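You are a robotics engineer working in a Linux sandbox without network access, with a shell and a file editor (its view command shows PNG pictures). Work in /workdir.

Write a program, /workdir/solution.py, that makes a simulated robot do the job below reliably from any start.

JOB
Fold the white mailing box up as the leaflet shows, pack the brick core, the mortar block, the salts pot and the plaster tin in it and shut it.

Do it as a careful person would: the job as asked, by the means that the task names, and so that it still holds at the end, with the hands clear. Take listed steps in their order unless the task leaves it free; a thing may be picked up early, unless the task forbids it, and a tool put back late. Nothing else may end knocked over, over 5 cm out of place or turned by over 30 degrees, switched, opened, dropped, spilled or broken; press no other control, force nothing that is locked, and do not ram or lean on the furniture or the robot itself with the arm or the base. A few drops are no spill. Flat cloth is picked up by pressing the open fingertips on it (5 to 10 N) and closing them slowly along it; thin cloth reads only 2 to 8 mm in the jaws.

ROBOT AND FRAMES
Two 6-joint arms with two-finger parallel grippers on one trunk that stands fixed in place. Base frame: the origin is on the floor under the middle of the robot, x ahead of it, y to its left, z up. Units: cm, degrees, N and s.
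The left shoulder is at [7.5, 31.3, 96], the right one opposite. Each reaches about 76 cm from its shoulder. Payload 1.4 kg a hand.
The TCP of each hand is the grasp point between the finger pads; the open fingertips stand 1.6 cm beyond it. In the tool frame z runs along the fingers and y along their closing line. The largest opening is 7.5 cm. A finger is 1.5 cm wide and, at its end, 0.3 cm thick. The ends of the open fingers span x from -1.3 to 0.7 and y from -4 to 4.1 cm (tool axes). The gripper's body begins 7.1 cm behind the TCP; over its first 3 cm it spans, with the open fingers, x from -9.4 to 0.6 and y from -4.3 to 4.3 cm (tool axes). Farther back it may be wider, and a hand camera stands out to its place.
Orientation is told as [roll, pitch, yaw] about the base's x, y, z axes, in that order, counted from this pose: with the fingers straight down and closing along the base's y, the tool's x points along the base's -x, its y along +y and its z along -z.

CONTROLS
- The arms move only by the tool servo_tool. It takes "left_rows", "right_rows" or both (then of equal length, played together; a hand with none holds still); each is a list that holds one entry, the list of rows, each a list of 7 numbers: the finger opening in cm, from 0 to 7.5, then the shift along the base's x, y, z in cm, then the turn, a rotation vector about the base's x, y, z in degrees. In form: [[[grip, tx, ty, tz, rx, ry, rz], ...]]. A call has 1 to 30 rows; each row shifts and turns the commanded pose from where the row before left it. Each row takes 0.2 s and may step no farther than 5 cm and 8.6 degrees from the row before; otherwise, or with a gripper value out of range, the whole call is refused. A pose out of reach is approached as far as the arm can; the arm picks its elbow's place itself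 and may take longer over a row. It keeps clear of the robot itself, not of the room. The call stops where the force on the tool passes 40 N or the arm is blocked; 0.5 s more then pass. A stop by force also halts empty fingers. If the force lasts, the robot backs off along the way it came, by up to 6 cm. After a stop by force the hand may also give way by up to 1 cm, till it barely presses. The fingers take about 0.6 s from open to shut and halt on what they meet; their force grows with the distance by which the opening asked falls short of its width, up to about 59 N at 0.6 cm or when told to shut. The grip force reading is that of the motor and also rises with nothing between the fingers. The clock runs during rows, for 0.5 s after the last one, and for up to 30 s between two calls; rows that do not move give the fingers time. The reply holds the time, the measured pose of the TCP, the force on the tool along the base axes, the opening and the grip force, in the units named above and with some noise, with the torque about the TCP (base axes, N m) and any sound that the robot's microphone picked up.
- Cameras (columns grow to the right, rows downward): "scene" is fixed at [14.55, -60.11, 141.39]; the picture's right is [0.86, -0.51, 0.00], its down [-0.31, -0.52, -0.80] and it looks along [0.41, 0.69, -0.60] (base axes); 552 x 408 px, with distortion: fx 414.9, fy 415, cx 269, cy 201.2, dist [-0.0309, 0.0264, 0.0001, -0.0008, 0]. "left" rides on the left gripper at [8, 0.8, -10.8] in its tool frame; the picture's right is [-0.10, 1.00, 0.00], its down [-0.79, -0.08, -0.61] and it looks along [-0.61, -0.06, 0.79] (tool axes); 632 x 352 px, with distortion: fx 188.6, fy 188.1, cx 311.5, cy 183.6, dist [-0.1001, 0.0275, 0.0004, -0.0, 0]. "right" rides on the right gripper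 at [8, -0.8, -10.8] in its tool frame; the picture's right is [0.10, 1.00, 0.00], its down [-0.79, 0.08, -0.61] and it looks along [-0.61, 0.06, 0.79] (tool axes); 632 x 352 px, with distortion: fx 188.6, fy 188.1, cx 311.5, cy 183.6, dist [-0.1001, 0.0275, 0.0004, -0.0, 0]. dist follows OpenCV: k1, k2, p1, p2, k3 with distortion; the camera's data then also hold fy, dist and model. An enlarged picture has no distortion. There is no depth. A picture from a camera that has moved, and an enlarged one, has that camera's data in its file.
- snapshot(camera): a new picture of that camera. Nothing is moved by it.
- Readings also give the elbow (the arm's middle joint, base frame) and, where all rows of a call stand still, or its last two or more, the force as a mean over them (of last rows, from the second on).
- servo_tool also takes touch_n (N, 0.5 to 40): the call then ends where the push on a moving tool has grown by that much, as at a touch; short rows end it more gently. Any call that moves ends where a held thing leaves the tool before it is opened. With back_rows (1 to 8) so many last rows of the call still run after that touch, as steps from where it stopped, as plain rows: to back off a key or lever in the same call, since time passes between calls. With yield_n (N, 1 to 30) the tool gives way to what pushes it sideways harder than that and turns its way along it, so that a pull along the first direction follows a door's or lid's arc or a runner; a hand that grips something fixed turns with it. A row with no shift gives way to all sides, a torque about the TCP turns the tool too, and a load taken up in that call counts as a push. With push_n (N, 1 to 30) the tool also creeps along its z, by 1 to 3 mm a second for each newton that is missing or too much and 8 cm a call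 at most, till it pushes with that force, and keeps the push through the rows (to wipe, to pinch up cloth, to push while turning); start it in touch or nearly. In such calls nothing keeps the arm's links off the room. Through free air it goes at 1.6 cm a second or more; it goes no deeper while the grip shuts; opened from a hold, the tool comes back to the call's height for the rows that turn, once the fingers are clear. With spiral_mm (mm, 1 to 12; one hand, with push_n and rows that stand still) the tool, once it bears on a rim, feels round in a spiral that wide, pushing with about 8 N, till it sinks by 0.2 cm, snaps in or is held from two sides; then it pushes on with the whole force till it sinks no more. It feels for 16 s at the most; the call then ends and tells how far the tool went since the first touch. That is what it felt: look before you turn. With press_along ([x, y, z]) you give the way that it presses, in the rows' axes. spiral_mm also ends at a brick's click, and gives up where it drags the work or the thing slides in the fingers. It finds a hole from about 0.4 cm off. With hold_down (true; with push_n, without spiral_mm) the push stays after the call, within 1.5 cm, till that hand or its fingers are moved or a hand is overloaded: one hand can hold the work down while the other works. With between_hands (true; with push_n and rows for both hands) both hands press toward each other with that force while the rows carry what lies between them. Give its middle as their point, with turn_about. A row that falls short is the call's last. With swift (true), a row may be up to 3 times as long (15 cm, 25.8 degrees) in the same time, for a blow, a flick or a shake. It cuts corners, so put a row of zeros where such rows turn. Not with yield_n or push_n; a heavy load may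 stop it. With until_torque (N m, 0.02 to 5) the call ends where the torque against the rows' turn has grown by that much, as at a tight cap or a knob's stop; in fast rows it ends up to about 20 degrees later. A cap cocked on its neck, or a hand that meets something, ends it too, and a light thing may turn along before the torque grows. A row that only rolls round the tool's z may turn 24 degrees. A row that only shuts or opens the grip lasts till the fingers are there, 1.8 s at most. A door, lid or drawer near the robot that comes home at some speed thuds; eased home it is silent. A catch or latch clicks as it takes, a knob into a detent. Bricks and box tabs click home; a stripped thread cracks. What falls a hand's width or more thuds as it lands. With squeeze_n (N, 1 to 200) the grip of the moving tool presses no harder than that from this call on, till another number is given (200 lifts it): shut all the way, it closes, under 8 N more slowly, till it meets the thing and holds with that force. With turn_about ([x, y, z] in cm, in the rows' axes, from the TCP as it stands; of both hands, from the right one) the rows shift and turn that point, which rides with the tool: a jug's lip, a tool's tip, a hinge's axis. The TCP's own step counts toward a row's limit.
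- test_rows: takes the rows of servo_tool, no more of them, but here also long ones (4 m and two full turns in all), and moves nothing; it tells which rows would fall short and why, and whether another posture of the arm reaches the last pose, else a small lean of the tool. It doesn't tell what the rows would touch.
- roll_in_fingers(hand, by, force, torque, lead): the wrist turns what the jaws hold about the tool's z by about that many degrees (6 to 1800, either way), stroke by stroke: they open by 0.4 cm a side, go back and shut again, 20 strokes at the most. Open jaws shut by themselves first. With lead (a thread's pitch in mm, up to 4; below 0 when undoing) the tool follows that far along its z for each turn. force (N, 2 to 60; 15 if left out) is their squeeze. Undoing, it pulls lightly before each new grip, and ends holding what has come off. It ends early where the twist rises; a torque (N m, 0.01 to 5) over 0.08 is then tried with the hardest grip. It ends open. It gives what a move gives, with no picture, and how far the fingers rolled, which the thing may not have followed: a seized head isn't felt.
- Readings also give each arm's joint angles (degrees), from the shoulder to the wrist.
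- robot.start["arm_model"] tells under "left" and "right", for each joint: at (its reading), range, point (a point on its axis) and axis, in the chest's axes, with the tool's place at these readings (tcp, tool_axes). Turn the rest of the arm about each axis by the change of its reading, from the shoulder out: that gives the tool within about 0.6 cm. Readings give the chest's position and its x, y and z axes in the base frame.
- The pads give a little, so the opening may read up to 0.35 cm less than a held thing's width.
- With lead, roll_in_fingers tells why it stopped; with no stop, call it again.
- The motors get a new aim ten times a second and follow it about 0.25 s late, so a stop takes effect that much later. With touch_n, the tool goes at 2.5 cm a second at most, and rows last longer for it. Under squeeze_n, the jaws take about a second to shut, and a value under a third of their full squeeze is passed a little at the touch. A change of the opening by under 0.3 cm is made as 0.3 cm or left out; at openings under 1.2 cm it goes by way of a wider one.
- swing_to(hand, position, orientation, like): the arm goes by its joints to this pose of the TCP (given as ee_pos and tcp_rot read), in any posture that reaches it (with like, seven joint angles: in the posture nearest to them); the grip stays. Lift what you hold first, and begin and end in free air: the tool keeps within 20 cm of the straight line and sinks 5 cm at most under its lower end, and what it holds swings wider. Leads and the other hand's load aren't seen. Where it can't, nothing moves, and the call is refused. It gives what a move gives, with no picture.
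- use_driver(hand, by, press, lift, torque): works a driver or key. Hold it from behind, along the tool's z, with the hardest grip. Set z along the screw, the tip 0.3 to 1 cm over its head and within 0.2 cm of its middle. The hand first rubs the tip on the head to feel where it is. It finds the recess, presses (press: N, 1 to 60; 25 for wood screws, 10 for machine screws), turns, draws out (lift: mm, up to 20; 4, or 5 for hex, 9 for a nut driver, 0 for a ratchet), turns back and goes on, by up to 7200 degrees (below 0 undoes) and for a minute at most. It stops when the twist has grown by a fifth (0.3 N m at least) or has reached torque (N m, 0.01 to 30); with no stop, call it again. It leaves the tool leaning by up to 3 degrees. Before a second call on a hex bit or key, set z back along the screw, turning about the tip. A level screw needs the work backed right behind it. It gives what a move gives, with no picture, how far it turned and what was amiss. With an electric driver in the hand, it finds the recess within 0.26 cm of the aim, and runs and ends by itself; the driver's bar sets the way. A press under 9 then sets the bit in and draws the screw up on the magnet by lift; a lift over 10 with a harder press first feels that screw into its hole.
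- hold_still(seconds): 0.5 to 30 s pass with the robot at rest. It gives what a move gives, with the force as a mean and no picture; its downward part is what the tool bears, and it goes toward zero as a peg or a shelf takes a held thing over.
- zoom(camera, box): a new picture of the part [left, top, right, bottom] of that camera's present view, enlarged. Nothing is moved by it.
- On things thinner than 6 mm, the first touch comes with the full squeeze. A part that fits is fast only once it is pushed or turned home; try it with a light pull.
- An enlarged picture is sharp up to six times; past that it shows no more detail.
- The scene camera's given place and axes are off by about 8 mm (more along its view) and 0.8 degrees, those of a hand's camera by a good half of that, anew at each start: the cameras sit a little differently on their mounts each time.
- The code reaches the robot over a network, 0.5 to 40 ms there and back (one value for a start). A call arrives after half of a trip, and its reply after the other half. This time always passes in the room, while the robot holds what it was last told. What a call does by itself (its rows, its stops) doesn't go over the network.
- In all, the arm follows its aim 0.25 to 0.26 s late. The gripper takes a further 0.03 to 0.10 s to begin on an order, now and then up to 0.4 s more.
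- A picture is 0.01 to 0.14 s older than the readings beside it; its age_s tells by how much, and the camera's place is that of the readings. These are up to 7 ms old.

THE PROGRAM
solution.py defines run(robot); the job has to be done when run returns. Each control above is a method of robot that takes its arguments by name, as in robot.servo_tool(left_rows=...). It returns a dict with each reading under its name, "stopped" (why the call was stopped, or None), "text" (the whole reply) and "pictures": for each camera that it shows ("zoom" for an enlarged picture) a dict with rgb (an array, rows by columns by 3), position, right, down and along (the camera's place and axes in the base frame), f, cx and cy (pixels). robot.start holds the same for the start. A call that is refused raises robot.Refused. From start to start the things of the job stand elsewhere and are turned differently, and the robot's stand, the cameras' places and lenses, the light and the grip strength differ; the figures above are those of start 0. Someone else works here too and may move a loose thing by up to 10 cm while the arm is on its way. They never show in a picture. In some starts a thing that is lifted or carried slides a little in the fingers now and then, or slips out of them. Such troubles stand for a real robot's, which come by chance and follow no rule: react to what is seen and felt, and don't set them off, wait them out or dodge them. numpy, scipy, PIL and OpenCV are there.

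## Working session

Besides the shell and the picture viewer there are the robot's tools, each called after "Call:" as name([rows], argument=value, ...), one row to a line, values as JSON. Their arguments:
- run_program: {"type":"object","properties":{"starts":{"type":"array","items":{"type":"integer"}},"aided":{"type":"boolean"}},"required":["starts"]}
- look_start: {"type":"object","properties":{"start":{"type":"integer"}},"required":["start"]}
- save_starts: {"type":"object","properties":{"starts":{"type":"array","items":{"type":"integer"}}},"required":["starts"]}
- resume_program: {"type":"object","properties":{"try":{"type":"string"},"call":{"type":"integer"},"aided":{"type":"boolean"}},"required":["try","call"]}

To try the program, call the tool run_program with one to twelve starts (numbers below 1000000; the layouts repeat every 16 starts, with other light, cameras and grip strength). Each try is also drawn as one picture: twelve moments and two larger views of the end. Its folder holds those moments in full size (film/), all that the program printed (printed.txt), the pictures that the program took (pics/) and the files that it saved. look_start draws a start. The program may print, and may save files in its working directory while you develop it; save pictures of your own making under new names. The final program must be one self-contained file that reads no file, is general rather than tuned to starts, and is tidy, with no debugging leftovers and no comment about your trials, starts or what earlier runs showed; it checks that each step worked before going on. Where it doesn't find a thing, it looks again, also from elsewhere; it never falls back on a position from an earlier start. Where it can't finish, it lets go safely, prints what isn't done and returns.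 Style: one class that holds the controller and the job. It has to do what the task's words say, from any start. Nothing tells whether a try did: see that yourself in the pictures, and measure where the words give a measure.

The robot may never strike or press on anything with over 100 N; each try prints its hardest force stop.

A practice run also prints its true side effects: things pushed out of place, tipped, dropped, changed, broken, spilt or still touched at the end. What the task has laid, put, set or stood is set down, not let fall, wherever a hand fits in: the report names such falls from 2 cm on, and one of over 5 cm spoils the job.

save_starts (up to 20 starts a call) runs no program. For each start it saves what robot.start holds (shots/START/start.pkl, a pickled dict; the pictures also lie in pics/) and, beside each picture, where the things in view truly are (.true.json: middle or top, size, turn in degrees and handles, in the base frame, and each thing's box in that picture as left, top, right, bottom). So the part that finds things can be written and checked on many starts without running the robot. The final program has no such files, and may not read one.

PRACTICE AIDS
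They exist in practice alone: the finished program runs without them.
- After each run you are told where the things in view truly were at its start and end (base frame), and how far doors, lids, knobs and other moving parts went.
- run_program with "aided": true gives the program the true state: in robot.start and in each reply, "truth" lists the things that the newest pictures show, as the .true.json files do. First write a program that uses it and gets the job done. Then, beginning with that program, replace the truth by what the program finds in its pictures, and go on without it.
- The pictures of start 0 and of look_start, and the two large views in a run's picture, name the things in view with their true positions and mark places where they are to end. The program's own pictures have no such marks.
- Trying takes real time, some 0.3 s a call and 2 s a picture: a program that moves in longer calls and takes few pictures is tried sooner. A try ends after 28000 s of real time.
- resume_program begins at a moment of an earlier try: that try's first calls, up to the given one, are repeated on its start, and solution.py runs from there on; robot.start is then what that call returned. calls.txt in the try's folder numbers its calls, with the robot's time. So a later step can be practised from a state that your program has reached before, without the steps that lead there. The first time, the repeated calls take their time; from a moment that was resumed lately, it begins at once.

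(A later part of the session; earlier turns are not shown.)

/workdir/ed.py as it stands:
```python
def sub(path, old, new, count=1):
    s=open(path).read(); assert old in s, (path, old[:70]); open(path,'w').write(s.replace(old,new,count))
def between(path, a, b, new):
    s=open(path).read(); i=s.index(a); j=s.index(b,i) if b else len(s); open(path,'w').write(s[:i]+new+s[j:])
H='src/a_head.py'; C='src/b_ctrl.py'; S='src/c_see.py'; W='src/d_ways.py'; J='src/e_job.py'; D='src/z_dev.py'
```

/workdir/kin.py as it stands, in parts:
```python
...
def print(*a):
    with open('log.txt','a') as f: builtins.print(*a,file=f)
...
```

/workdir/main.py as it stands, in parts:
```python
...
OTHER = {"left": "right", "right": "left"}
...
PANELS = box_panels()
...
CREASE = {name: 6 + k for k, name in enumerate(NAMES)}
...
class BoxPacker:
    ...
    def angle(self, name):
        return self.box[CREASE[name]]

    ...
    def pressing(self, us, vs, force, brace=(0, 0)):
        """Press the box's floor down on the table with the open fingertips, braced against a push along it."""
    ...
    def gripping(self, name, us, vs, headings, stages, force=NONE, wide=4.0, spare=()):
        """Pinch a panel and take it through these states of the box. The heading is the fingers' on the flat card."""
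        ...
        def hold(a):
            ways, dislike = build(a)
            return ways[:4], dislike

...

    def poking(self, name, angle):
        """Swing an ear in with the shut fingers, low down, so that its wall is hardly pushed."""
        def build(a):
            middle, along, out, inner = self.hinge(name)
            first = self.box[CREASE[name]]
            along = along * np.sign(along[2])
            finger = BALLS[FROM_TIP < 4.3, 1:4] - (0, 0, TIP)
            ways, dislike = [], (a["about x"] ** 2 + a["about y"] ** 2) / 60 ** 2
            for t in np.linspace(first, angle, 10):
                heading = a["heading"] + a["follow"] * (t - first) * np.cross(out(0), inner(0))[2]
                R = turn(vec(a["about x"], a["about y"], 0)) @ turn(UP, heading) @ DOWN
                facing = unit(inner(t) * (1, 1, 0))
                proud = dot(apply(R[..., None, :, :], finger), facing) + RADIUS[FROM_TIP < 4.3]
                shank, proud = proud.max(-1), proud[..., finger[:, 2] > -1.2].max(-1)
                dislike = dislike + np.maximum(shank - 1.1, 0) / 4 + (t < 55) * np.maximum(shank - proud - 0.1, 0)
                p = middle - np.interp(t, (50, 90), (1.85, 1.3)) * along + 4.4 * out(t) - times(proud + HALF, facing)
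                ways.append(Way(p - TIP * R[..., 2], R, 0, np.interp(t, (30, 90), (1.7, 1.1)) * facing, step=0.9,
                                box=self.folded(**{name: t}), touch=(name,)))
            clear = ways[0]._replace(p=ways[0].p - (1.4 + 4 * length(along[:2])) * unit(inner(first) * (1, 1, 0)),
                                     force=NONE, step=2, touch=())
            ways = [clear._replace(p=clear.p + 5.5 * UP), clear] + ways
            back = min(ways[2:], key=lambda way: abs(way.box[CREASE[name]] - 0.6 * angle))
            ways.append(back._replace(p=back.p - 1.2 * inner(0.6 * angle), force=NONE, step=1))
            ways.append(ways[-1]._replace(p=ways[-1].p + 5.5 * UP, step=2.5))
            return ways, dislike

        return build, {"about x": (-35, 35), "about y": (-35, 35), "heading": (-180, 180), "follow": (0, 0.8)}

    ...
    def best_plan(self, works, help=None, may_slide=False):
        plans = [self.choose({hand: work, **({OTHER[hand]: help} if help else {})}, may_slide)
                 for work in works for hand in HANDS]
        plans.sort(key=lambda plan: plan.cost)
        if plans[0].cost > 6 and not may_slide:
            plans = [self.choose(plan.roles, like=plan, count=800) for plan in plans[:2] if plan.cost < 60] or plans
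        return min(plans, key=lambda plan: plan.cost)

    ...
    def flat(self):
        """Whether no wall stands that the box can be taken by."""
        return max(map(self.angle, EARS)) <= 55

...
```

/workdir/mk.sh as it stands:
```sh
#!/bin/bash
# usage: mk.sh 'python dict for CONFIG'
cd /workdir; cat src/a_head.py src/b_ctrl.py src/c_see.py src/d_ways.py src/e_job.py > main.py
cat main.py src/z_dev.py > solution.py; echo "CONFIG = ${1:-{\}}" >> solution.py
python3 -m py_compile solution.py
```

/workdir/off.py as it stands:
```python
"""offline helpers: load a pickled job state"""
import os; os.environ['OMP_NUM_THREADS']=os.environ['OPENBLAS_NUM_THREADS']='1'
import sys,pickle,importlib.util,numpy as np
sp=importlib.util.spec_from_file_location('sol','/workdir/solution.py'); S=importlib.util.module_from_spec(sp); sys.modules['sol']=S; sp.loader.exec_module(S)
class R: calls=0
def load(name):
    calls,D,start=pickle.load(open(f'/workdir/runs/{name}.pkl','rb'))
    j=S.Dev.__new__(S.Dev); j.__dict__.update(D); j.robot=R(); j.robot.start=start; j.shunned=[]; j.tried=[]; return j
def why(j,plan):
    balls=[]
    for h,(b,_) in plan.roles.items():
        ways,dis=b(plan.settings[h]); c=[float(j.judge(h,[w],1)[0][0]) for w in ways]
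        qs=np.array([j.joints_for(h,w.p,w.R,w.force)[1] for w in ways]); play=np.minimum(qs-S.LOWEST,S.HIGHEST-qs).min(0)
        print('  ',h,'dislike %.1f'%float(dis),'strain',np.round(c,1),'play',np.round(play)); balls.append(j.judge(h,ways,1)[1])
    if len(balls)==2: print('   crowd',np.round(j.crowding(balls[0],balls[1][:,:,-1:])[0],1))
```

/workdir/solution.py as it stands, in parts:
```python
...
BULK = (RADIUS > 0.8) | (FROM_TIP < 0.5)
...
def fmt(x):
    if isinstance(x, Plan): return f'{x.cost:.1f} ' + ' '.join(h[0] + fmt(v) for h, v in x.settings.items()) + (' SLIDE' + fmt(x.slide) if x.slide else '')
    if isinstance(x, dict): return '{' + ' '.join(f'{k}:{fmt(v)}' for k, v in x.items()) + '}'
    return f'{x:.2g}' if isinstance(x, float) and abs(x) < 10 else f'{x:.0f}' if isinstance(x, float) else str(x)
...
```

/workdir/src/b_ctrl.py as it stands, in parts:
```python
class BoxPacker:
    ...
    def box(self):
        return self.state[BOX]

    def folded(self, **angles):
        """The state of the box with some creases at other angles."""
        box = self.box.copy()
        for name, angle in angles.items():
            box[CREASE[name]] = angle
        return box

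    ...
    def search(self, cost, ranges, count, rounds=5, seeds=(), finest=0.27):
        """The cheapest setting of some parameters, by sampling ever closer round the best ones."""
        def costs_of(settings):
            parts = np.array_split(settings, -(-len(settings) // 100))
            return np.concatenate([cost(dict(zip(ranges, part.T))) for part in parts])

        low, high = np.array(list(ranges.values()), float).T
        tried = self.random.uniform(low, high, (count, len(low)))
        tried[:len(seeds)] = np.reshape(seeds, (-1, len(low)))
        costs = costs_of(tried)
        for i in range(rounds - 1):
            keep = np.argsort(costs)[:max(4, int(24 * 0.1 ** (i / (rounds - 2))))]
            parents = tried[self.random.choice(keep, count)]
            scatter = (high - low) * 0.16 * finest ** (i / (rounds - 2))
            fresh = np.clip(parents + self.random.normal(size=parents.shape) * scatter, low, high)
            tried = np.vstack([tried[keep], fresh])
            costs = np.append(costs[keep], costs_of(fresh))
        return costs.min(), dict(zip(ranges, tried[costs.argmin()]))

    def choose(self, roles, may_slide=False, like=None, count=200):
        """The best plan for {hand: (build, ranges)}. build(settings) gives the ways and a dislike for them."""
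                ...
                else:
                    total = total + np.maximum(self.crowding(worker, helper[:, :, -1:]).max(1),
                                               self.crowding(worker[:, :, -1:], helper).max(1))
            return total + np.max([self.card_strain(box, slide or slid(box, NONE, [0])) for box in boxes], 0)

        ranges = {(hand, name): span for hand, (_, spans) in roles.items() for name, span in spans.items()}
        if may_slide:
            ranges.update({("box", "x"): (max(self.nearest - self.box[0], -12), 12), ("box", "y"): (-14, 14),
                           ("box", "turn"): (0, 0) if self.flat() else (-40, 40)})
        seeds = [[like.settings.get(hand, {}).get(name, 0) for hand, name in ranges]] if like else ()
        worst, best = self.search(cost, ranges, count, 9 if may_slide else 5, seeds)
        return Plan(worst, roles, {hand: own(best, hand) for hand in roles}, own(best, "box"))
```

```bash
cd /workdir && sed -n 150,300p runs/073_start99/log.txt | cut -c1-230
```

```text
   . c291 r z2.6 0.8 -0.1 -0.3 F -4.6 1.6 -5.7 | be+=-4 fe+=-4 s+=137
   . c292 r z2.4 0.9 -0.1 -0.2 F -5.3 1.4 -8.5 | be+=-8 fe+=-8 s+=139
   . c293 r z2.0 1.0 -0.0 -0.2 F -5.6 1.3 -11.6 | be+=-16 fe+=-16 s+=142 at=45.3,-1.5,-36/0
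   . c294 r z1.8 1.1 0.0 0.1 F -5.7 2.3 -14.9 | be+=-19 fe+=-19
   . c295 r z1.7 1.1 0.1 -0.0 F -5.7 2.1 -15.5 | be+=-22 fe+=-22 s+=145
   . c296 r z1.7 1.0 0.1 -0.0 F -5.6 1.8 -15.2 | be+=-25 fe+=-25
   . c298 r | be+=-16 fe+=-16 s+=88
 c302 seen 114-7 all 721-46 s+=89 fe+=-16 be+=-15 
== 7 fold_ear front ear+ call 302 t=532 cpu=88
 c302 plan 4.8 r{about x:35 about y:-21 heading:27 follow:0.037} l{u:-1.1 v:2.7 heading:-88 lean:-19 effort:0.95}
 c302 else 4.3 r{about x:16 about y:-11 heading:-48 follow:0.34} l{u:-1.1 v:6 heading:-87 lean:-25 effort:0.83} SLIDE{x:2.1 y:-0.4 turn:12}
   . c305 l z0.3 -0.4 0.1 0.2 F 1.0 -0.4 -9.9 g 6.06 | 
   . c306 l z0.1 -0.2 0.1 0.2 F 0.7 -0.4 -15.4 g 6.08 | 
   . c316 r z0.6 -0.7 -0.3 -0.4 F -0.9 -0.6 1.0 | fe+=-7
   . c317 r z0.9 -0.2 -0.1 -0.2 F -1.6 -0.3 0.2 | fe+=3
   . c318 r z1.0 -0.4 0.1 -0.1 F -0.9 -0.4 1.2 | fe+=23 s+=86
   . c319 r z1.3 0.0 0.2 0.1 F -0.7 0.2 1.4 | fe+=38
   . c320 r z1.3 0.2 0.1 0.0 F -0.5 0.3 1.5 | fe+=56
   . c321 r z1.7 0.3 0.2 0.1 F -0.4 0.2 1.0 | fe+=78
   . c322 r z1.4 -0.1 -0.2 -0.3 F 0.1 0.8 -0.0 | fe+=91
   . c323 r z1.7 0.1 -0.1 -0.1 F 0.2 0.4 1.8 | fe+=114 s+=84
   . c324 r z2.0 0.4 0.2 0.2 F 0.2 1.2 0.5 | fe+=140 s+=77
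   . c325 r z1.8 0.2 0.1 0.0 F 0.2 -0.5 0.8 | fe+=155 s+=74
   . c327 r | fe+=93
 c331 seen 12-3 all 628-46 fe+=89 
 c336 seen 18-1 all 639-36 fe+=93 
== 8 fold_ear back ear+ call 336 t=592 cpu=102
 c336 plan 12.9 r{about x:35 about y:-20 heading:-2.6 follow:0.15} l{u:-5.1 v:6 heading:-38 lean:-24 effort:1}
 c336 else 10.3 r{about x:35 about y:-7.8 heading:42 follow:0.057} l{u:-4.5 v:4.6 heading:-43 lean:-26 effort:0.93} SLIDE{x:-2.8 y:2 turn:-11}
 c336 plan 0.2 l{u:-13 v:0.25 heading:-0.68 flip:0.63}
   . c342 l z3.0 -0.0 -0.2 -0.1 F 0.0 0.3 0.3 g 3.98 | 
   . c346 l z3.2 0.1 0.0 -0.0 F -0.1 -0.0 0.4 | at=45.4,-1.6,-36/0
   . c347 l z3.2 0.3 0.1 0.0 F -0.0 0.0 -0.5 g 0.21 | at=44.8,-1.3,-39/0
   . c348 l z3.2 0.3 -0.0 0.0 F 0.0 0.2 -0.9 g 0.21 | at=44.1,-0.8,-41/0
   . c349 l z3.2 0.3 0.0 0.0 F -0.2 0.0 -0.2 g 0.21 | at=43.4,-0.3,-44/0
   . c350 l z3.2 0.3 0.0 0.0 F -0.1 0.1 -0.5 g 0.21 | at=42.7,0.2,-47/0
 c355 seen 682-40 all 682-40 
 c355 then 8.8 r{about x:28 about y:-14 heading:-14 follow:0.38} l{u:-3.5 v:5.6 heading:-47 lean:-31 effort:0.99}
   . c358 l z0.4 -0.8 -0.1 0.1 F 2.8 0.1 -12.4 g 6.0 | 
   . c359 l z0.2 -0.6 -0.1 0.2 F 2.7 0.1 -18.8 g 6.0 | 
   . c364 r z0.2 -0.8 -0.9 -0.5 F 0.7 4.3 -4.0 | 
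   . c369 r z0.8 -0.8 0.3 -0.0 F -0.5 -0.9 0.8 | be+=-6 s+=84
   . c370 r z1.5 -0.7 0.1 0.4 F -0.8 0.4 -0.4 | be+=12 s+=90
   . c371 r z1.1 -0.5 -0.1 0.1 F -0.3 0.5 -0.8 | be+=10
   . c372 r z0.7 0.5 -0.3 -0.7 F -1.0 0.1 -1.2 | be+=13 s+=93
   . c373 r z1.0 0.3 -0.2 -0.5 F -1.5 -0.4 1.4 | be+=17
   . c374 r z2.5 -0.3 0.7 0.9 F -1.1 -1.1 1.5 | 
   . c375 r z2.2 0.0 0.5 0.5 F -0.8 -1.4 -1.3 | be+=39
   . c376 r z1.9 0.1 0.5 0.4 F -1.0 -2.2 -2.1 | 
   . c377 r z2.0 1.2 1.2 0.2 F -1.7 -3.5 -3.1 | 
   . c378 r z2.0 1.1 1.3 0.2 F -2.6 -5.4 -2.6 | 
   . c379 r z2.0 1.1 1.3 0.3 F -3.4 -6.4 -2.8 | 
   . c380 r z2.2 1.7 1.2 0.1 F -4.5 -7.0 -2.9 | be+=43 at=42.0,0.1,-50/0
   . c381 r z2.2 1.6 1.1 0.2 F -5.2 -7.5 -2.2 | at=41.9,0.1,-50/0
   ## c382 stopped stopped in row 1 (right hand): the arm was blocked (hand on something outside); the commanded pose is now the measured one
 c387 setback stopped in row 1 (right hand): the arm was blocked (hand on something outside); the commanded pose is now the measured one
 c390 seen 26-0 all 639-17 be+=21 
== 9 fold_ear back ear+ AGAIN2 call 390 t=677 cpu=131
 c390 plan 8.9 r{about x:27 about y:-9.4 heading:-11 follow:0.7} l{u:-3.6 v:-6 heading:-122 lean:4.9 effort:0.88}
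 c390 else 8.8 l{about x:-35 about y:10 heading:49 follow:0.066} r{u:1.4 v:-3.3 heading:66 lean:-33 effort:0.87} SLIDE{x:3.2 y:-2 turn:24}
   . c393 l z0.1 -0.2 -0.3 0.0 F 0.3 0.5 -7.7 g 5.98 | be+=21 s+=89 at=40.6,0.6,-52/0
   . c394 l z0.1 -0.1 -0.3 0.1 F 0.2 0.3 -13.1 g 5.98 | 
   . c404 r z1.4 -0.7 -0.0 0.3 F -0.6 -0.8 0.5 | be+=30
   . c405 r z1.0 -0.2 -0.0 -0.1 F -0.9 -1.0 -0.2 | be+=42 s+=93
   . c406 r z1.2 0.6 0.6 0.1 F -1.3 -1.9 -0.3 | be+=45
   . c407 r z1.3 0.5 0.6 0.2 F -1.8 -2.8 -0.4 | be+=47
   . c408 r z1.1 0.4 0.5 0.2 F -2.1 -3.5 -0.7 | 
   . c409 r z1.4 0.9 0.9 0.3 F -2.6 -3.8 -1.8 | be+=58
   . c410 r z1.3 0.7 0.8 0.3 F -3.0 -5.0 -1.7 | be+=62
   . c411 r z1.3 0.7 0.9 0.3 F -3.4 -5.5 -2.2 | 
   . c412 r z1.6 1.0 1.4 0.5 F -3.6 -6.6 -2.7 | be+=75
   . c413 r z1.6 0.9 1.4 0.5 F -3.9 -7.6 -3.1 | 
   ## c414 stopped stopped in row 1 (right hand): the arm was blocked (hand on something outside); the commanded pose is now the measured one
 c419 setback stopped in row 1 (right hand): the arm was blocked (hand on something outside); the commanded pose is now the measured one
 c422 seen 22-0 all 546-19 be+=38 
== 10 fold_ear back ear+ AGAIN3 call 422 t=735 cpu=158
 c422 plan 4.8 l{about x:-35 about y:4.6 heading:-84 follow:0.56} r{u:1.7 v:-6 heading:94 lean:-35 effort:0.89}
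 c422 else 3.9 l{about x:-35 about y:13 heading:28 follow:0.039} r{u:5.6 v:-6 heading:102 lean:-11 effort:0.97} SLIDE{x:11 y:-2.1 turn:35}
   . c426 r z0.5 0.2 -0.5 0.1 F -0.8 1.3 -7.9 g 5.87 | be+=38 s+=89 at=38.0,0.5,-53/0
   . c427 r z0.3 0.1 -0.4 0.1 F -0.6 1.4 -12.7 g 5.87 | 
   . c437 l z0.7 -0.6 -0.4 -0.4 F -0.8 -0.6 0.2 | be+=51
   . c438 l z0.7 -0.5 -0.4 -0.4 F -0.2 -0.6 0.0 | be+=59
   . c439 l z1.2 -0.2 -0.4 -0.0 F 0.0 -0.3 0.2 | s+=86
   . c440 l z1.7 0.3 -0.2 0.3 F -0.1 -0.3 0.1 | be+=63 s+=84
   . c441 l z1.5 0.2 -0.0 0.0 F -0.4 -0.3 -0.2 | be+=74
   . c442 l z1.5 0.1 0.1 -0.1 F -0.0 -0.5 0.0 | be+=84
   . c443 l z1.6 0.1 0.1 -0.1 F -0.0 -0.7 0.1 | be+=96
   . c444 l z1.7 0.1 0.2 0.0 F 0.3 -1.0 0.2 | be+=106 s+=82
   . c445 l z1.9 0.0 -0.0 0.2 F 0.5 -0.8 0.2 | be+=120 s+=80
   . c446 l z1.6 -0.0 -0.0 -0.1 F 0.2 -0.6 0.2 | be+=131
   . c447 l z1.7 0.2 0.1 0.0 F 0.4 -0.6 0.2 | be+=144
   . c449 l | be+=86
 c453 seen 8-6 all 515-30 be+=87 
 c458 seen 22-2 all 594-21 be+=88 
== 11 fold_ear front ear- call 458 t=806 cpu=171
 c458 plan 12.5 r{about x:-2.4 about y:-1 heading:37 follow:0.52} l{u:-0.54 v:6 heading:68 lean:25 effort:1}
 c458 else 7.7 l{about x:-21 about y:-16 heading:-180 follow:0.33} r{u:4.3 v:-3.1 heading:69 lean:-25 effort:0.98} SLIDE{x:9.2 y:-1.6 turn:26}
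 c458 plan 0.1 l{u:-13 v:1.6 heading:0.33 flip:-0.61}
   . c464 l z3.0 -0.0 0.0 -0.1 F 0.1 -0.1 0.1 g 3.79 | 
   . c467 l z3.3 0.1 -0.0 0.1 F 0.1 -0.0 -0.5 | at=38.0,0.4,-53/0
   . c468 l z3.3 -0.0 -0.1 0.1 F 0.3 0.0 -1.3 g 0.21 | at=40.1,-0.1,-48/0
   . c469 l z3.3 -0.2 -0.2 0.1 F 0.4 0.2 -0.6 g 0.21 | at=42.2,-0.4,-41/0
   . c470 l z3.2 -0.3 -0.2 0.0 F 0.4 0.2 0.4 g 0.21 | at=44.4,-0.6,-34/0
   . c471 l z3.2 -0.2 -0.1 0.1 F 0.4 0.1 -0.6 g 0.21 | at=46.9,-1.1,-28/0
   . c472 l | at=47.0,-1.1,-28/0
 c476 seen 687-61 all 687-61 
 c476 then 6.2 l{about x:-14 about y:-20 heading:-179 follow:0.41} r{u:4.7 v:-2.5 heading:99 lean:-21 effort:0.98}
   . c480 r z0.3 -0.1 -0.1 0.2 F 0.3 1.0 -9.0 g 5.88 | 
   . c481 r z0.1 -0.0 0.0 0.2 F 0.2 1.4 -14.5 g 5.87 | 
   ## c487  as the arm can: row 2 (row 2: the arm would meet the robot's body; short by 1.0 cm and 0.0 degrees)
 c492 setback the arm would meet the robot's body
 c495 seen 29-1 all 705-57 fe-=-41 
== 12 fold_ear front ear- AGAIN2 call 495 t=883 cpu=201
 c495 plan 6.3 l{about x:-3.2 about y:-18 heading:-180 follow:0.44} r{u:5.4 v:-1.7 heading:81 lean:-19 effort:0.91}
 c495 else 7.2 l{about x:-10 about y:-19 heading:-156 follow:0.3} r{u:5.2 v:-0.74 heading:86 lean:-17 effort:0.82} SLIDE{x:-0.014 y:-0.4 turn:-7.3}
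   . c498 r z0.2 -0.1 -0.0 0.1 F 0.3 1.3 -8.6 g 6.06 | 
   . c499 r z0.1 -0.0 0.1 0.2 F 0.2 1.3 -13.6 g 6.06 | 
   ## c504  as the arm can: row 3 (row 3: the arm would meet the robot's body; short by 1.8 cm and 0.0 degrees)
 c509 setback the arm would meet the robot's body
 c512 seen 33-0 all 640-14 fe-=-41 
== 13 fold_ear front ear- AGAIN3 call 512 t=924 cpu=225
 c512 plan 5.4 l{about x:-3 about y:-20 heading:180 follow:0.45} r{u:3.1 v:0.88 heading:99 lean:-33 effort:0.99}
 c512 else 7.1 l{about x:-4.6 about y:-19 heading:-176 follow:0.33} r{u:6 v:-5.6 heading:102 lean:2.6 effort:0.89} SLIDE{x:-0.26 y:-1.1 turn:-5.8}
   . c515 r z0.3 -0.0 -0.2 0.2 F 0.2 1.0 -8.6 g 6.04 | s+=78 at=47.1,-1.1,-27/0
   . c516 r z0.1 0.0 -0.1 0.2 F 0.2 1.3 -14.7 g 6.04 | 
   ## c521  as the arm can: row 2 (row 2: the arm would meet the robot's body; short by 0.9 cm and 0.0 degrees)
 c526 setback the arm would meet the robot's body
 c529 seen 31-0 all 721-55 fe-=-40 
== 14 fold_ear front ear- AGAIN4 call 529 t=964 cpu=251
 c529 plan 5.3 l{about x:-2.6 about y:-17 heading:180 follow:0.4} r{u:4.9 v:-3.6 heading:79 lean:-13 effort:0.8}
 c529 else 7.1 l{about x:-5.6 about y:-21 heading:-170 follow:0.39} r{u:4.6 v:-0.64 heading:94 lean:-22 effort:0.96} SLIDE{x:-0.3 y:0.84 turn:-7.5}
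   . c532 r z0.2 -0.2 -0.3 0.1 F 0.1 0.9 -7.0 g 5.98 | at=47.2,-1.1,-27/0
   . c533 r z0.1 -0.1 -0.1 0.2 F 0.2 1.3 -12.4 g 5.98 | 
   . c540 l z1.8 0.7 -0.9 0.3 F 1.0 -0.1 -0.6 | fe-=-26
   . c541 l z1.7 0.6 -0.6 0.4 F 0.4 0.3 0.2 | fe-=-10
   . c542 l z1.1 0.2 -0.3 -0.1 F 0.8 0.3 -1.1 | fe-=-17
   . c543 l z0.9 -0.1 0.4 -0.2 F 0.6 0.3 0.2 | fe-=-1
   . c544 l z1.0 0.1 0.4 0.1 F 0.5 0.4 0.6 | fe-=23
   . c545 l z0.7 -0.2 0.3 -0.1 F 0.9 0.6 0.0 | fe-=41 s-=93
   . c546 l z0.8 -0.0 -0.0 -0.0 F 0.5 0.9 -0.1 | fe-=61
   . c547 l z1.0 -0.1 -0.0 -0.1 F 0.3 0.9 0.2 | fe-=83
   . c548 l z1.0 -0.1 -0.6 -0.2 F 0.2 1.8 -0.7 | fe-=97 s-=91
   . c549 l z1.5 0.1 -0.4 0.2 F -0.5 2.0 0.1 | fe-=136 s-=87
   . c550 l z1.4 -0.1 0.1 0.1 F -0.4 1.2 -0.3 | fe-=166 s-=83
   ## c552 far as the arm can: row 8 (row 8: the arm would meet the other arm; short by 0.5 cm and 0.0 degrees)
   ## c554 far as the arm can: row 3 (row 3: the arm would meet the other arm; short by 1.1 cm and 0.0 degrees)
 c557 setback the arm would meet the other arm
 c560 seen 26-3 all 468-41 fe-=98 
== 15 fold_ear back ear- call 560 t=1034 cpu=277
 c560 plan 4.1 l{about x:-14 about y:-14 heading:87 follow:0.25} r{u:-0.98 v:-5.9 heading:-1.2 lean:-23 effort:0.9}
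   . c567 r z0.4 -0.3 -0.3 0.1 F 0.6 1.5 -9.3 g 6.08 | fe-=100 at=46.5,0.8,-33/0
```

```bash
cd /workdir && ./mk.sh "{'tries':6}" && cat > _a.py <<'EOF'
from off import *
import glob,re,time
def swinging(j,ear,angle):
    side=S.PANELS[ear].parent
    s,t=S.PANELS[side].outward[0],S.PANELS[ear].outward[1]
    def stages():
        first=j.angle(ear)
        return [j.folded(**{ear:first})]+[j.folded(**{ear:a,side:89}) for a in [*np.linspace(first,angle,8),0.8*angle,0.6*angle]]
    return j.gripping(ear,(13.4*s,13.4*s),sorted((10.8*t,11.8*t)),(55+90*s,125+90*s),stages,wide=5,spare=(side,))
for run in sys.argv[1:]:
    for m in re.finditer(r'== (\d+) fold_ear (\w+ ear.) call',open(f'runs/{run}/log.txt').read()):
        j=load(f'{run}/state{m[1]}'); ear=m[2]; hold=lambda: j.pressing((-6,6),(-6,6),15)
        t0=time.time()
        a=j.best_plan([j.poking(ear,148)],hold()).cost
        b=j.best_plan([swinging(j,ear,148)],hold()).cost
        c=j.best_plan([swinging(j,ear,100)],hold()).cost
        e=j.angle(ear); j.box[S.CREASE[ear]]=40
        d=j.best_plan([swinging(j,ear,148)],hold()).cost
        print(run,m[1],ear,'%.0f'%e,np.round(j.box[S.POSE]),'poke %.1f pinch %.1f  halves %.1f %.1f'%(a,b,c,d),'%.0fs'%(time.time()-t0),flush=True)
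EOF
(python3 _a.py 073_start96 073_start97 073_start99 073_start100 > /tmp/a1.txt 2>&1 &) ; python3 _a.py 073_start103 073_start104 073_start105 073_start107 > /tmp/a2.txt 2>&1; sleep 10; cat /tmp/a1.txt /tmp/a2.txt
```

```text
Still running in the background as job /tmp/bash_jobs.1000/bda3b48b227c (pid 17273).
```

```bash
cat /tmp/a1.txt /tmp/a2.txt; top -bn1 | head -12
```

```text
073_start96 9 front ear+ -13 [41. -1. 43.] poke 11.7 pinch 58.4  halves 40.6 13.5 67s
073_start96 10 back ear+ -9 [42.  6.  3.] poke 3.4 pinch 37.3  halves 33.7 1.6 37s
073_start96 11 front ear- -41 [42.  6.  3.] poke 6.6 pinch 7.4  halves 7.8 1.4 54s
073_start96 13 back ear- -37 [43.  7.  4.] poke 5.2 pinch 9.4  halves 5.8 1.4 37s
073_start97 5 front ear+ -13 [41. -3. 39.] poke 13.2 pinch 49.3  halves 45.2 11.1 68s
073_start97 6 back ear+ -13 [40. -7. -0.] poke 2.4 pinch 38.0  halves 27.1 25.4 55s
073_start97 7 front ear- -38 [40. -7. -0.] poke 6.4 pinch 24.0  halves 7.8 1.7 60s
073_start97 8 back ear- -39 [38. -6. 30.] poke 15.5 pinch 9.3  halves 4.8 7.5 71s
073_start99 7 front ear+ -16 [ 44.  -2. -36.] poke 4.8 pinch 1.7  halves 0.4 1.6 14s
073_start99 8 back ear+ -14 [ 44.  -2. -36.] poke 12.9 pinch 115.9  halves 58.6 77.0 36s
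073_start99 11 front ear- -40 [ 37.   0. -53.] poke 12.5 pinch 4.6  halves 3.3 3.8 27s
073_start99 15 back ear- -38 [ 46.  -1. -28.] poke 3.7 pinch 13.4  halves 5.0 0.7 42s
073_start100 5 front ear+ -11 [ 39.   5. -16.] poke 3.5 pinch 1.5  halves 0.5 2.0 13s
073_start103 3 front ear+ -41 [38.  2. -4.] poke 5.3 pinch 0.6  halves 0.5 1.6 15s
073_start103 4 back ear+ -42 [39.  2. -4.] poke 5.0 pinch 2.3  halves 1.1 2.1 27s
073_start103 5 front ear- -36 [39.  2. -4.] poke 8.7 pinch 9.8  halves 7.7 2.0 50s
073_start103 6 back ear- -39 [40.  2. 27.] poke 8.4 pinch 8.0  halves 3.1 5.7 37s
073_start104 4 front ear+ -35 [35. -4. 30.] poke 7.9 pinch 19.4  halves 18.1 4.3 52s
073_start104 5 back ear+ -38 [32. -5. -5.] poke 4.3 pinch 2.3  halves 0.7 0.8 15s
073_start104 6 front ear- -37 [32. -5. -5.] poke 24.9 pinch 23.5  halves 15.5 4.9 52s
073_start104 7 back ear- -37 [40. -2. 32.] poke 11.9 pinch 5.9  halves 4.4 5.1 29s
073_start105 3 front ear+ -9 [39. -6. 36.] poke 7.7 pinch 34.0  halves 32.3 9.9 62s
073_start105 4 back ear+ -9 [36. -6. 10.] poke 3.3 pinch 4.3  halves 0.6 1.5 15s
073_start105 5 front ear- -36 [36. -6. 10.] poke 7.7 pinch 31.4  halves 8.9 2.4 59s
073_start105 6 back ear- -38 [ 38. -10.  23.] poke 10.9 pinch 11.4  halves 2.2 10.1 50s
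073_start107 5 front ear+ -44 [ 38.   4. -27.] poke 5.4 pinch 0.8  halves 0.4 0.7 27s
073_start107 6 back ear+ -42 [ 38.   4. -25.] poke 9.0 pinch 31.2  halves 28.9 5.8 53s
top - 03:01:55 up 1 day,  2:56,  0 users,  load average: 2.02, 1.83, 1.38
Tasks: 84 total, 3 running, 81 sleep, 0 d-sleep, 0 stopped, 0 zombie
%Cpu(s): 88.1 us, 11.9 sy,  0.0 ni,  0.0 id,  0.0 wa,  0.0 hi,  0.0 si,  0.0 st 
MiB Mem :   3984.7 total,   3266.5 free,    579.6 used,    384.0 buff/cache     
MiB Swap:      0.0 total,      0.0 free,      0.0 used.   3405.1 avail Mem 

  PID USER      PR  NI    VIRT    RES    SHR S  %CPU  %MEM     TIME+ COMMAND
17282 agent     20   0  414916 108764  45388 R 100.0   2.7   9:37.58 python3.13
17281 agent     20   0  414616 108568  45472 R  97.8   2.7   9:37.47 python3.13
    1 root      10 -10   67816  15676   9960 S   0.0   0.4   5:34.79 process_a+
    2 root      20   0       0      0      0 S   0.0   0.0   0:00.02 kthreadd
    3 root      20   0       0      0      0 S   0.0   0.0   0:00.00 pool_work+
```

```bash
cd /workdir && pkill -f _a.py; cat > _p.py <<'EOF'
from off import *
import cProfile,pstats,time
j=load('073_start99/state8'); ear='back ear+'
def f():
    t=time.time()
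    p=j.best_plan([j.poking(ear,148)],j.pressing((-6,6),(-6,6),15),True); print(S.fmt(p),time.time()-t)
cProfile.run('f()','/tmp/prof'); pstats.Stats('/tmp/prof').sort_stats('tottime').print_stats(16)
EOF
python3 _p.py | cut -c1-150; grep -h "== .* end" runs/073_*/log.txt; python3 -c "
import solution as S; print(len(S.BALLS), S.BULK.sum(), len(S.EDGE_POINTS))"
```

```text
8.8 r{about x:20 about y:-2.2 heading:-23 follow:0.5} l{u:-2.9 v:-6 heading:-43 lean:-42 effort:0.9} SLIDE{x:-2.8 y:-0.53 turn:-20} 7.020163059234619
Thu Dec 31 03:02:42 2026    /tmp/prof

         2167045 function calls (2167028 primitive calls) in 7.020 seconds

   Ordered by: internal time
   List reduced from 202 to 16 due to restriction <16>

   ncalls  tottime  percall  cumtime  percall filename:lineno(function)
       72    1.417    0.020    1.539    0.021 /workdir/solution.py:673(crowding)
       72    1.167    0.016    4.082    0.057 /workdir/solution.py:693(strain)
     9072    1.078    0.000    1.078    0.000 {built-in method numpy._core._multiarray_umath.c_einsum}
      144    0.291    0.002    0.903    0.006 /workdir/solution.py:471(balls)
      324    0.225    0.001    0.259    0.001 /workdir/solution.py:161(trunk_room)
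      252    0.206    0.001    0.872    0.003 /workdir/solution.py:741(card_strain)
     9614    0.189    0.000    0.189    0.000 {method 'reduce' of 'numpy.ufunc' objects}
      324    0.183    0.001    0.216    0.001 /workdir/solution.py:686(leaflet_room)
    29773    0.149    0.000    0.157    0.000 /workdir/solution.py:34(times)
    20665    0.126    0.000    0.176    0.000 /workdir/solution.py:62(turn)
     1152    0.113    0.000    0.873    0.001 /workdir/solution.py:243(box_frames)


== 23 end call 871 t=1544 cpu=344
== 23 end call 774 t=1385 cpu=289
== 24 end call 868 t=1579 cpu=360
== 22 end call 816 t=1426 cpu=304
== 23 end call 839 t=1479 cpu=293
== 26 end call 982 t=1659 cpu=373
== 7 end call 268 t=457 cpu=66
== 27 end call 937 t=1603 cpu=333
== 22 end call 809 t=1419 cpu=283
== 29 end call 1036 t=1884 cpu=459
85 57 878
```

```bash
cd /workdir && cp -r src src_074pre && python3 - <<'EOF'
from ed import *
sub(C,'''        tried[:len(seeds)] = np.reshape(seeds, (-1, len(low)))
''','''        seeds = np.reshape(seeds, (-1, len(low)))
        tried[:len(seeds)] = np.where(np.isnan(seeds), tried[:len(seeds)], seeds)
''')
sub(C,'''        seeds = [[like.settings.get(hand, {}).get(name, 0) for hand, name in ranges]] if like else ()
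''','''        known = {**like.settings, "box": like.slide} if like else {}
        seed = [known.get(owner, {}).get(name, np.nan) for owner, name in ranges]
        seeds = [seed] * (count // 2 if np.isnan(seed).any() else 1)
''')
sub(W,'''    def poking(self, name, angle):''','''    def swinging(self, ear, angle):
        """Pinch an ear from above and swing it in about its upright crease."""
        def stages():
            first = self.angle(ear)
            return [self.box] + [self.folded(**{ear: t, side: 89}) for t in [*np.linspace(first, angle, 8), 120, 88]]

        side = PANELS[ear].parent
        s, t = PANELS[side].outward[0], PANELS[ear].outward[1]
        return self.gripping(ear, (13.4 * s, 13.4 * s), sorted((10.8 * t, 11.8 * t)), (55 + 90 * s, 125 + 90 * s), stages,
                             spare=(side,))

    def poking(self, name, angle):''')
EOF
./mk.sh "{'tries':6}" && cat > _a.py <<'EOF'
from off import *
import glob,re,time
def staged(j,works,help):
    plans=sorted((j.choose({h:w},True) for w in works for h in S.HANDS),key=lambda p:p.cost)
    both=[j.choose({**p.roles,S.OTHER[next(iter(p.roles))]:help},True,like=p) for p in plans[:1]]
    return plans[0],min(both,key=lambda p:p.cost)
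for run in sys.argv[1:]:
    for m in re.finditer(r'== (\d+) fold_ear (\w+ ear.) call',open(f'runs/{run}/log.txt').read()):
        j=load(f'{run}/state{m[1]}'); ear=m[2]; hold=lambda: j.pressing((-6,6),(-6,6),15)
        t0=time.time()
        a,b=staged(j,[j.swinging(ear,148)],hold())
        c,d=staged(j,[j.poking(ear,148)],hold())
        print(run[9:],m[1],ear,'%.0f'%j.angle(ear),np.round(j.box[S.POSE]),'pinch %.1f %.1f'%(a.cost,b.cost),S.fmt(b.slide),'poke %.1f %.1f'%(c.cost,d.cost),S.fmt(d.slide),'%.0fs'%(time.time()-t0),flush=True)
EOF
(python3 _a.py 073_start96 073_start97 073_start99 073_start110 > /tmp/a1.txt 2>&1 &) ; timeout 300 python3 _a.py 073_start103 073_start104 073_start105 073_start107 > /tmp/a2.txt 2>&1; sleep 5; cat /tmp/a1.txt /tmp/a2.txt
```

```text
96 9 front ear+ -13 [41. -1. 43.] pinch 2.0 5.7 {x:-0.026 y:-3.8 turn:-40} poke 2.5 4.4 {x:0.26 y:13 turn:30} 14s
96 10 back ear+ -9 [42.  6.  3.] pinch 0.3 1.8 {x:-0.95 y:-0.19 turn:27} poke 1.2 2.0 {x:-0.95 y:-0.75 turn:11} 14s
96 11 front ear- -41 [42.  6.  3.] pinch 0.1 7.5 {x:-0.36 y:2.7 turn:-12} poke 1.0 7.6 {x:3.9 y:-5.4 turn:-38} 15s
96 13 back ear- -37 [43.  7.  4.] pinch 0.3 3.3 {x:-0.055 y:0.51 turn:30} poke 1.7 5.4 {x:4.7 y:-0.76 turn:24} 15s
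97 5 front ear+ -13 [41. -3. 39.] pinch 0.5 2.8 {x:-3.7 y:-4.7 turn:-21} poke 1.8 5.0 {x:-3.7 y:14 turn:16} 15s
97 6 back ear+ -13 [40. -7. -0.] pinch 0.3 1.7 {x:-2 y:3.5 turn:22} poke 1.5 2.9 {x:1.3 y:1.3 turn:16} 14s
97 7 front ear- -38 [40. -7. -0.] pinch 0.5 1.9 {x:0.035 y:-2 turn:31} poke 1.8 2.9 {x:3.7 y:-1.4 turn:27} 14s
97 8 back ear- -39 [38. -6. 30.] pinch 0.5 4.4 {x:4.7 y:0.68 turn:-6.4} poke 1.8 5.1 {x:11 y:-0.94 turn:9.1} 14s
99 7 front ear+ -16 [ 44.  -2. -36.] pinch 0.3 1.6 {x:2 y:0.31 turn:8} poke 3.4 4.3 {x:4.2 y:1.9 turn:11} 14s
99 8 back ear+ -14 [ 44.  -2. -36.] pinch 33.6 35.8 {x:-2.8 y:7.2 turn:-40} poke 5.8 7.9 {x:-2.8 y:1.7 turn:-21} 13s
99 11 front ear- -40 [ 37.   0. -53.] pinch 0.9 7.6 {x:8.5 y:-0.62 turn:25} poke 2.2 5.4 {x:7 y:-1.9 turn:5.5} 13s
99 15 back ear- -38 [ 46.  -1. -28.] pinch 0.2 2.2 {x:-2.2 y:2.4 turn:-14} poke 1.6 2.9 {x:-2.7 y:2.2 turn:-19} 13s
110 4 front ear+ -39 [44. -2. 38.] pinch 1.5 4.1 {x:0.33 y:-5.7 turn:-40} poke 4.7 6.2 {x:0.33 y:14 turn:34} 13s
110 5 back ear+ -39 [43.  4. 88.] pinch 0.5 10.6 {x:2.3 y:-12 turn:4.8} poke 2.8 10.2 {x:3.2 y:-6.3 turn:40} 13s
110 7 front ear- -28 [43.  4. 88.] pinch 0.4 1.1 {x:2.8 y:0.72 turn:-17} poke 1.1 2.3 {x:2.7 y:-5.3 turn:-14} 13s
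110 8 back ear- -30 [43.  4. 88.] pinch 0.3 14.5 {x:2.5 y:5.4 turn:3.9} poke 1.8 8.8 {x:2.9 y:0.62 turn:-25} 13s
103 3 front ear+ -41 [38.  2. -4.] pinch 0.0 0.9 {x:-2 y:-1.6 turn:-6.6} poke 1.7 10.5 {x:-4.5 y:8.8 turn:37} 14s
103 4 back ear+ -42 [39.  2. -4.] pinch 0.1 1.1 {x:-2.1 y:2.9 turn:15} poke 1.2 3.3 {x:-2.2 y:3.2 turn:19} 14s
103 5 front ear- -36 [39.  2. -4.] pinch 0.2 7.5 {x:2 y:-1.4 turn:1.2} poke 1.3 12.1 {x:4 y:-0.86 turn:10} 15s
103 6 back ear- -39 [40.  2. 27.] pinch 0.3 4.3 {x:4.5 y:-0.6 turn:-1.3} poke 1.7 6.4 {x:4.7 y:0.29 turn:9} 15s
104 4 front ear+ -35 [35. -4. 30.] pinch 0.6 2.1 {x:-2.2 y:-0.41 turn:-32} poke 2.3 3.7 {x:-1 y:0.0023 turn:-27} 15s
104 5 back ear+ -38 [32. -5. -5.] pinch 0.2 0.7 {x:0.32 y:-1.1 turn:1.5} poke 1.4 4.7 {x:0.11 y:3.2 turn:8.2} 14s
104 6 front ear- -37 [32. -5. -5.] pinch 1.3 3.7 {x:6 y:2 turn:40} poke 2.8 4.4 {x:7.2 y:4.3 turn:39} 14s
104 7 back ear- -37 [40. -2. 32.] pinch 0.5 5.4 {x:2.3 y:1.9 turn:-2.4} poke 2.0 8.8 {x:4.6 y:1.9 turn:-10} 14s
105 3 front ear+ -9 [39. -6. 36.] pinch 0.3 1.9 {x:-4.8 y:-1.8 turn:-27} poke 1.5 2.7 {x:-2.5 y:-4.4 turn:-34} 14s
105 4 back ear+ -9 [36. -6. 10.] pinch 0.1 0.9 {x:-0.74 y:-1.1 turn:7.5} poke 1.1 1.9 {x:0.057 y:-2.7 turn:3.9} 13s
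105 5 front ear- -36 [36. -6. 10.] pinch 0.3 1.8 {x:0.86 y:-5.3 turn:21} poke 1.6 2.9 {x:1.9 y:-0.99 turn:20} 13s
105 6 back ear- -38 [ 38. -10.  23.] pinch 0.4 5.3 {x:4.7 y:6.7 turn:5.2} poke 1.6 6.9 {x:7.9 y:7.7 turn:4} 14s
107 5 front ear+ -44 [ 38.   4. -27.] pinch 0.1 0.8 {x:-1.7 y:-1.5 turn:4.3} poke 2.1 22.2 {x:-1.7 y:9.6 turn:-29} 13s
107 6 back ear+ -42 [ 38.   4. -25.] pinch 0.6 1.7 {x:-2.1 y:1.5 turn:28} poke 1.8 4.2 {x:-1.8 y:7.6 turn:25} 13s
107 7 front ear- -33 [37.  1. 10.] pinch 0.3 6.0 {x:4.4 y:6.2 turn:-40} poke 1.2 14.5 {x:6.1 y:0.61 turn:-17} 13s
107 8 back ear- -33 [44.  7. 33.] pinch 0.2 2.2 {x:0.7 y:0.14 turn:1.5} poke 1.6 5.3 {x:2.9 y:-0.52 turn:7.2} 13s
```

```bash
cd /workdir && python3 - <<'EOF'
from ed import *
sub(C,'''        seeds = np.reshape(seeds, (-1, len(low)))
        tried[:len(seeds)] = np.where(np.isnan(seeds), tried[:len(seeds)], seeds)
''','''        tried[:len(seeds)] = np.reshape(seeds, (-1, len(low)))
''')
sub(C,'''        known = {**like.settings, "box": like.slide} if like else {}
        seed = [known.get(owner, {}).get(name, np.nan) for owner, name in ranges]
        seeds = [seed] * (count // 2 if np.isnan(seed).any() else 1)
''','''        seeds = [[like.settings[hand][name] for hand, name in ranges]] if like else ()
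''')
sub(C,'(0, 0) if self.flat() else (-40, 40)','(0, 0) if self.flat() else (-65, 65)')
EOF
./mk.sh "{'tries':6}" && cat > _a.py <<'EOF'
from off import *
import glob,re,time
for run in sys.argv[1:]:
    for m in re.finditer(r'== (\d+) fold_ear (\w+ ear.) call',open(f'runs/{run}/log.txt').read()):
        j=load(f'{run}/state{m[1]}'); ear=m[2]; hold=lambda: j.pressing((-6,6),(-17,24),11)
        t0=time.time()
        a=min((j.choose({h:j.swinging(ear,148),S.OTHER[h]:hold()}) for h in S.HANDS),key=lambda p:p.cost)
        b=j.best_plan([j.swinging(ear,148)],hold(),True) if a.cost>3 else a
        print(run[9:],m[1],ear,'%.0f'%j.angle(ear),np.round(j.box[S.POSE]),'pinch %.1f'%(a.cost),S.fmt(b),'%.0fs'%(time.time()-t0),flush=True)
EOF
(python3 _a.py 073_start96 073_start97 073_start99 073_start110 > /tmp/a1.txt 2>&1 &) ; timeout 300 python3 _a.py 073_start103 073_start104 073_start105 073_start107 > /tmp/a2.txt 2>&1; sleep 25; cat /tmp/a1.txt /tmp/a2.txt | sed 's/heading/h/g; s/effort/e/'
```

```text
96 9 front ear+ -13 [41. -1. 43.] pinch 57.3 1.9 r{u:13 v:-11 h:169 flip:0.96} l{u:5.1 v:23 h:25 lean:-10 e:1} SLIDE{x:-0.026 y:-1.4 turn:-44} 10s
96 10 back ear+ -9 [42.  6.  3.] pinch 33.4 0.5 l{u:13 v:12 h:192 flip:-1} r{u:-6 v:-17 h:68 lean:-21 e:1} SLIDE{x:-0.95 y:-1.2 turn:16} 10s
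96 11 front ear- -41 [42.  6.  3.] pinch 2.0 2.0 l{u:-13 v:-11 h:-24 flip:0.56} r{u:5.9 v:-16 h:109 lean:-38 e:0.9} 3s
96 13 back ear- -37 [43.  7.  4.] pinch 1.2 1.2 r{u:-13 v:11 h:21 flip:-0.41} l{u:4.5 v:24 h:-43 lean:-5.7 e:0.94} 3s
97 5 front ear+ -13 [41. -3. 39.] pinch 48.1 0.6 r{u:13 v:-12 h:180 flip:0.073} l{u:3.9 v:24 h:61 lean:-0.71 e:1} SLIDE{x:-3.7 y:-3.4 turn:-17} 10s
97 6 back ear+ -13 [40. -7. -0.] pinch 29.1 0.9 l{u:13 v:12 h:185 flip:-0.93} r{u:2.7 v:-17 h:-6.8 lean:-14 e:0.94} SLIDE{x:-0.94 y:0.86 turn:14} 10s
97 7 front ear- -38 [40. -7. -0.] pinch 9.5 0.6 r{u:-13 v:-12 h:3.8 flip:0.48} l{u:-3.4 v:24 h:-6.8 lean:12 e:1} SLIDE{x:2.8 y:-2.7 turn:20} 10s
97 8 back ear- -39 [38. -6. 30.] pinch 7.2 0.6 r{u:-13 v:11 h:20 flip:-0.92} l{u:4 v:24 h:18 lean:6.3 e:1} SLIDE{x:6.7 y:-0.11 turn:-6.4} 10s
99 7 front ear+ -16 [ 44.  -2. -36.] pinch 1.0 1.0 r{u:13 v:-11 h:194 flip:1} l{u:-4.5 v:15 h:-72 lean:-7.5 e:1} 3s
99 8 back ear+ -14 [ 44.  -2. -36.] pinch 110.5 23.9 l{u:13 v:11 h:194 flip:-0.55} r{u:-6 v:-17 h:-138 lean:18 e:0.95} SLIDE{x:0.87 y:0.76 turn:65} 10s
99 11 front ear- -40 [ 37.   0. -53.] pinch 2.6 2.6 r{u:-13 v:-11 h:-4.6 flip:-1} l{u:-1.3 v:23 h:-56 lean:-23 e:0.98} 3s
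99 15 back ear- -38 [ 46.  -1. -28.] pinch 7.2 0.5 l{u:-13 v:12 h:7.7 flip:-0.92} r{u:3.1 v:-17 h:138 lean:-15 e:1} SLIDE{x:-1.3 y:3.6 turn:-11} 10s
110 4 front ear+ -39 [44. -2. 38.] pinch 50.4 1.5 r{u:13 v:-11 h:176 flip:0.94} l{u:-5.2 v:23 h:39 lean:-2.2 e:1} SLIDE{x:0.33 y:-1.5 turn:-39} 10s
110 5 back ear+ -39 [43.  4. 88.] pinch 55.1 2.2 l{u:13 v:12 h:169 flip:-0.76} r{u:-4.4 v:-12 h:76 lean:-17 e:1} SLIDE{x:2 y:6.7 turn:-39} 10s
110 7 front ear- -28 [43.  4. 88.] pinch 2.7 2.7 r{u:-13 v:-12 h:-11 flip:0.86} l{u:-0.8 v:14 h:-86 lean:-19 e:0.88} 3s
110 8 back ear- -30 [43.  4. 88.] pinch 13.5 2.2 r{u:-13 v:11 h:11 flip:-0.15} l{u:2.2 v:24 h:71 lean:9.1 e:0.98} SLIDE{x:3.3 y:3 turn:-42} 10s
103 3 front ear+ -41 [38.  2. -4.] pinch 0.1 0.1 r{u:13 v:-12 h:178 flip:0.72} l{u:-2.3 v:24 h:-44 lean:-1 e:1} 4s
103 4 back ear+ -42 [39.  2. -4.] pinch 0.3 0.3 l{u:13 v:11 h:179 flip:-0.47} r{u:-2.8 v:-17 h:-63 lean:-2.3 e:1} 3s
103 5 front ear- -36 [39.  2. -4.] pinch 4.2 1.3 r{u:-13 v:-11 h:11 flip:0.68} l{u:4.9 v:20 h:41 lean:4.5 e:1} SLIDE{x:1.4 y:-2.9 turn:35} 10s
103 6 back ear- -39 [40.  2. 27.] pinch 3.7 0.4 r{u:-13 v:11 h:23 flip:-0.11} l{u:4.5 v:24 h:13 lean:-7.6 e:1} SLIDE{x:5 y:-0.59 turn:-2.6} 10s
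104 4 front ear+ -35 [35. -4. 30.] pinch 18.1 0.7 r{u:13 v:-11 h:180 flip:0.36} l{u:-0.85 v:23 h:104 lean:8.7 e:1} SLIDE{x:0.7 y:0.92 turn:-17} 11s
104 5 back ear+ -38 [32. -5. -5.] pinch 0.2 0.2 l{u:13 v:12 h:183 flip:-0.51} r{u:-2.6 v:-17 h:-59 lean:4.9 e:1} 3s
104 6 front ear- -37 [32. -5. -5.] pinch 14.7 1.6 r{u:-13 v:-12 h:9.2 flip:0.13} l{u:2.1 v:24 h:-79 lean:-4.2 e:1} SLIDE{x:5.3 y:1.6 turn:31} 11s
104 7 back ear- -37 [40. -2. 32.] pinch 2.9 2.9 r{u:-13 v:11 h:22 flip:-0.74} l{u:3.6 v:24 h:-0.77 lean:11 e:0.97} 3s
105 3 front ear+ -9 [39. -6. 36.] pinch 31.5 0.6 r{u:13 v:-12 h:183 flip:0.65} l{u:-2.8 v:20 h:-47 lean:-20 e:1} SLIDE{x:-0.46 y:-3.8 turn:-18} 10s
105 4 back ear+ -9 [36. -6. 10.] pinch 0.2 0.2 l{u:13 v:11 h:193 flip:-0.52} r{u:5.7 v:-17 h:5.5 lean:0.65 e:1} 3s
105 5 front ear- -36 [36. -6. 10.] pinch 17.3 0.3 r{u:-13 v:-12 h:7.8 flip:0.9} l{u:2.8 v:22 h:-1.4 lean:4.1 e:1} SLIDE{x:2.8 y:-4.2 turn:11} 10s
105 6 back ear- -38 [ 38. -10.  23.] pinch 7.6 0.6 r{u:-13 v:12 h:25 flip:-0.26} l{u:1.1 v:23 h:9.9 lean:4 e:1} SLIDE{x:6.4 y:3.7 turn:-2.7} 10s
107 5 front ear+ -44 [ 38.   4. -27.] pinch 0.3 0.3 r{u:13 v:-12 h:192 flip:0.7} l{u:-5.4 v:19 h:18 lean:2 e:1} 3s
107 6 back ear+ -42 [ 38.   4. -25.] pinch 29.3 0.7 l{u:13 v:12 h:175 flip:-0.8} r{u:-1.5 v:-17 h:-70 lean:0.15 e:1} SLIDE{x:-2.1 y:0.75 turn:22} 11s
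107 7 front ear- -33 [37.  1. 10.] pinch 15.1 0.8 r{u:-13 v:-11 h:13 flip:0.86} l{u:1.3 v:24 h:26 lean:5.2 e:1} SLIDE{x:1.4 y:1.6 turn:20} 11s
107 8 back ear- -33 [44.  7. 33.] pinch 0.4 0.4 r{u:-13 v:11 h:22 flip:-0.57} l{u:5 v:22 h:-98 lean:-16 e:1} 4s
```

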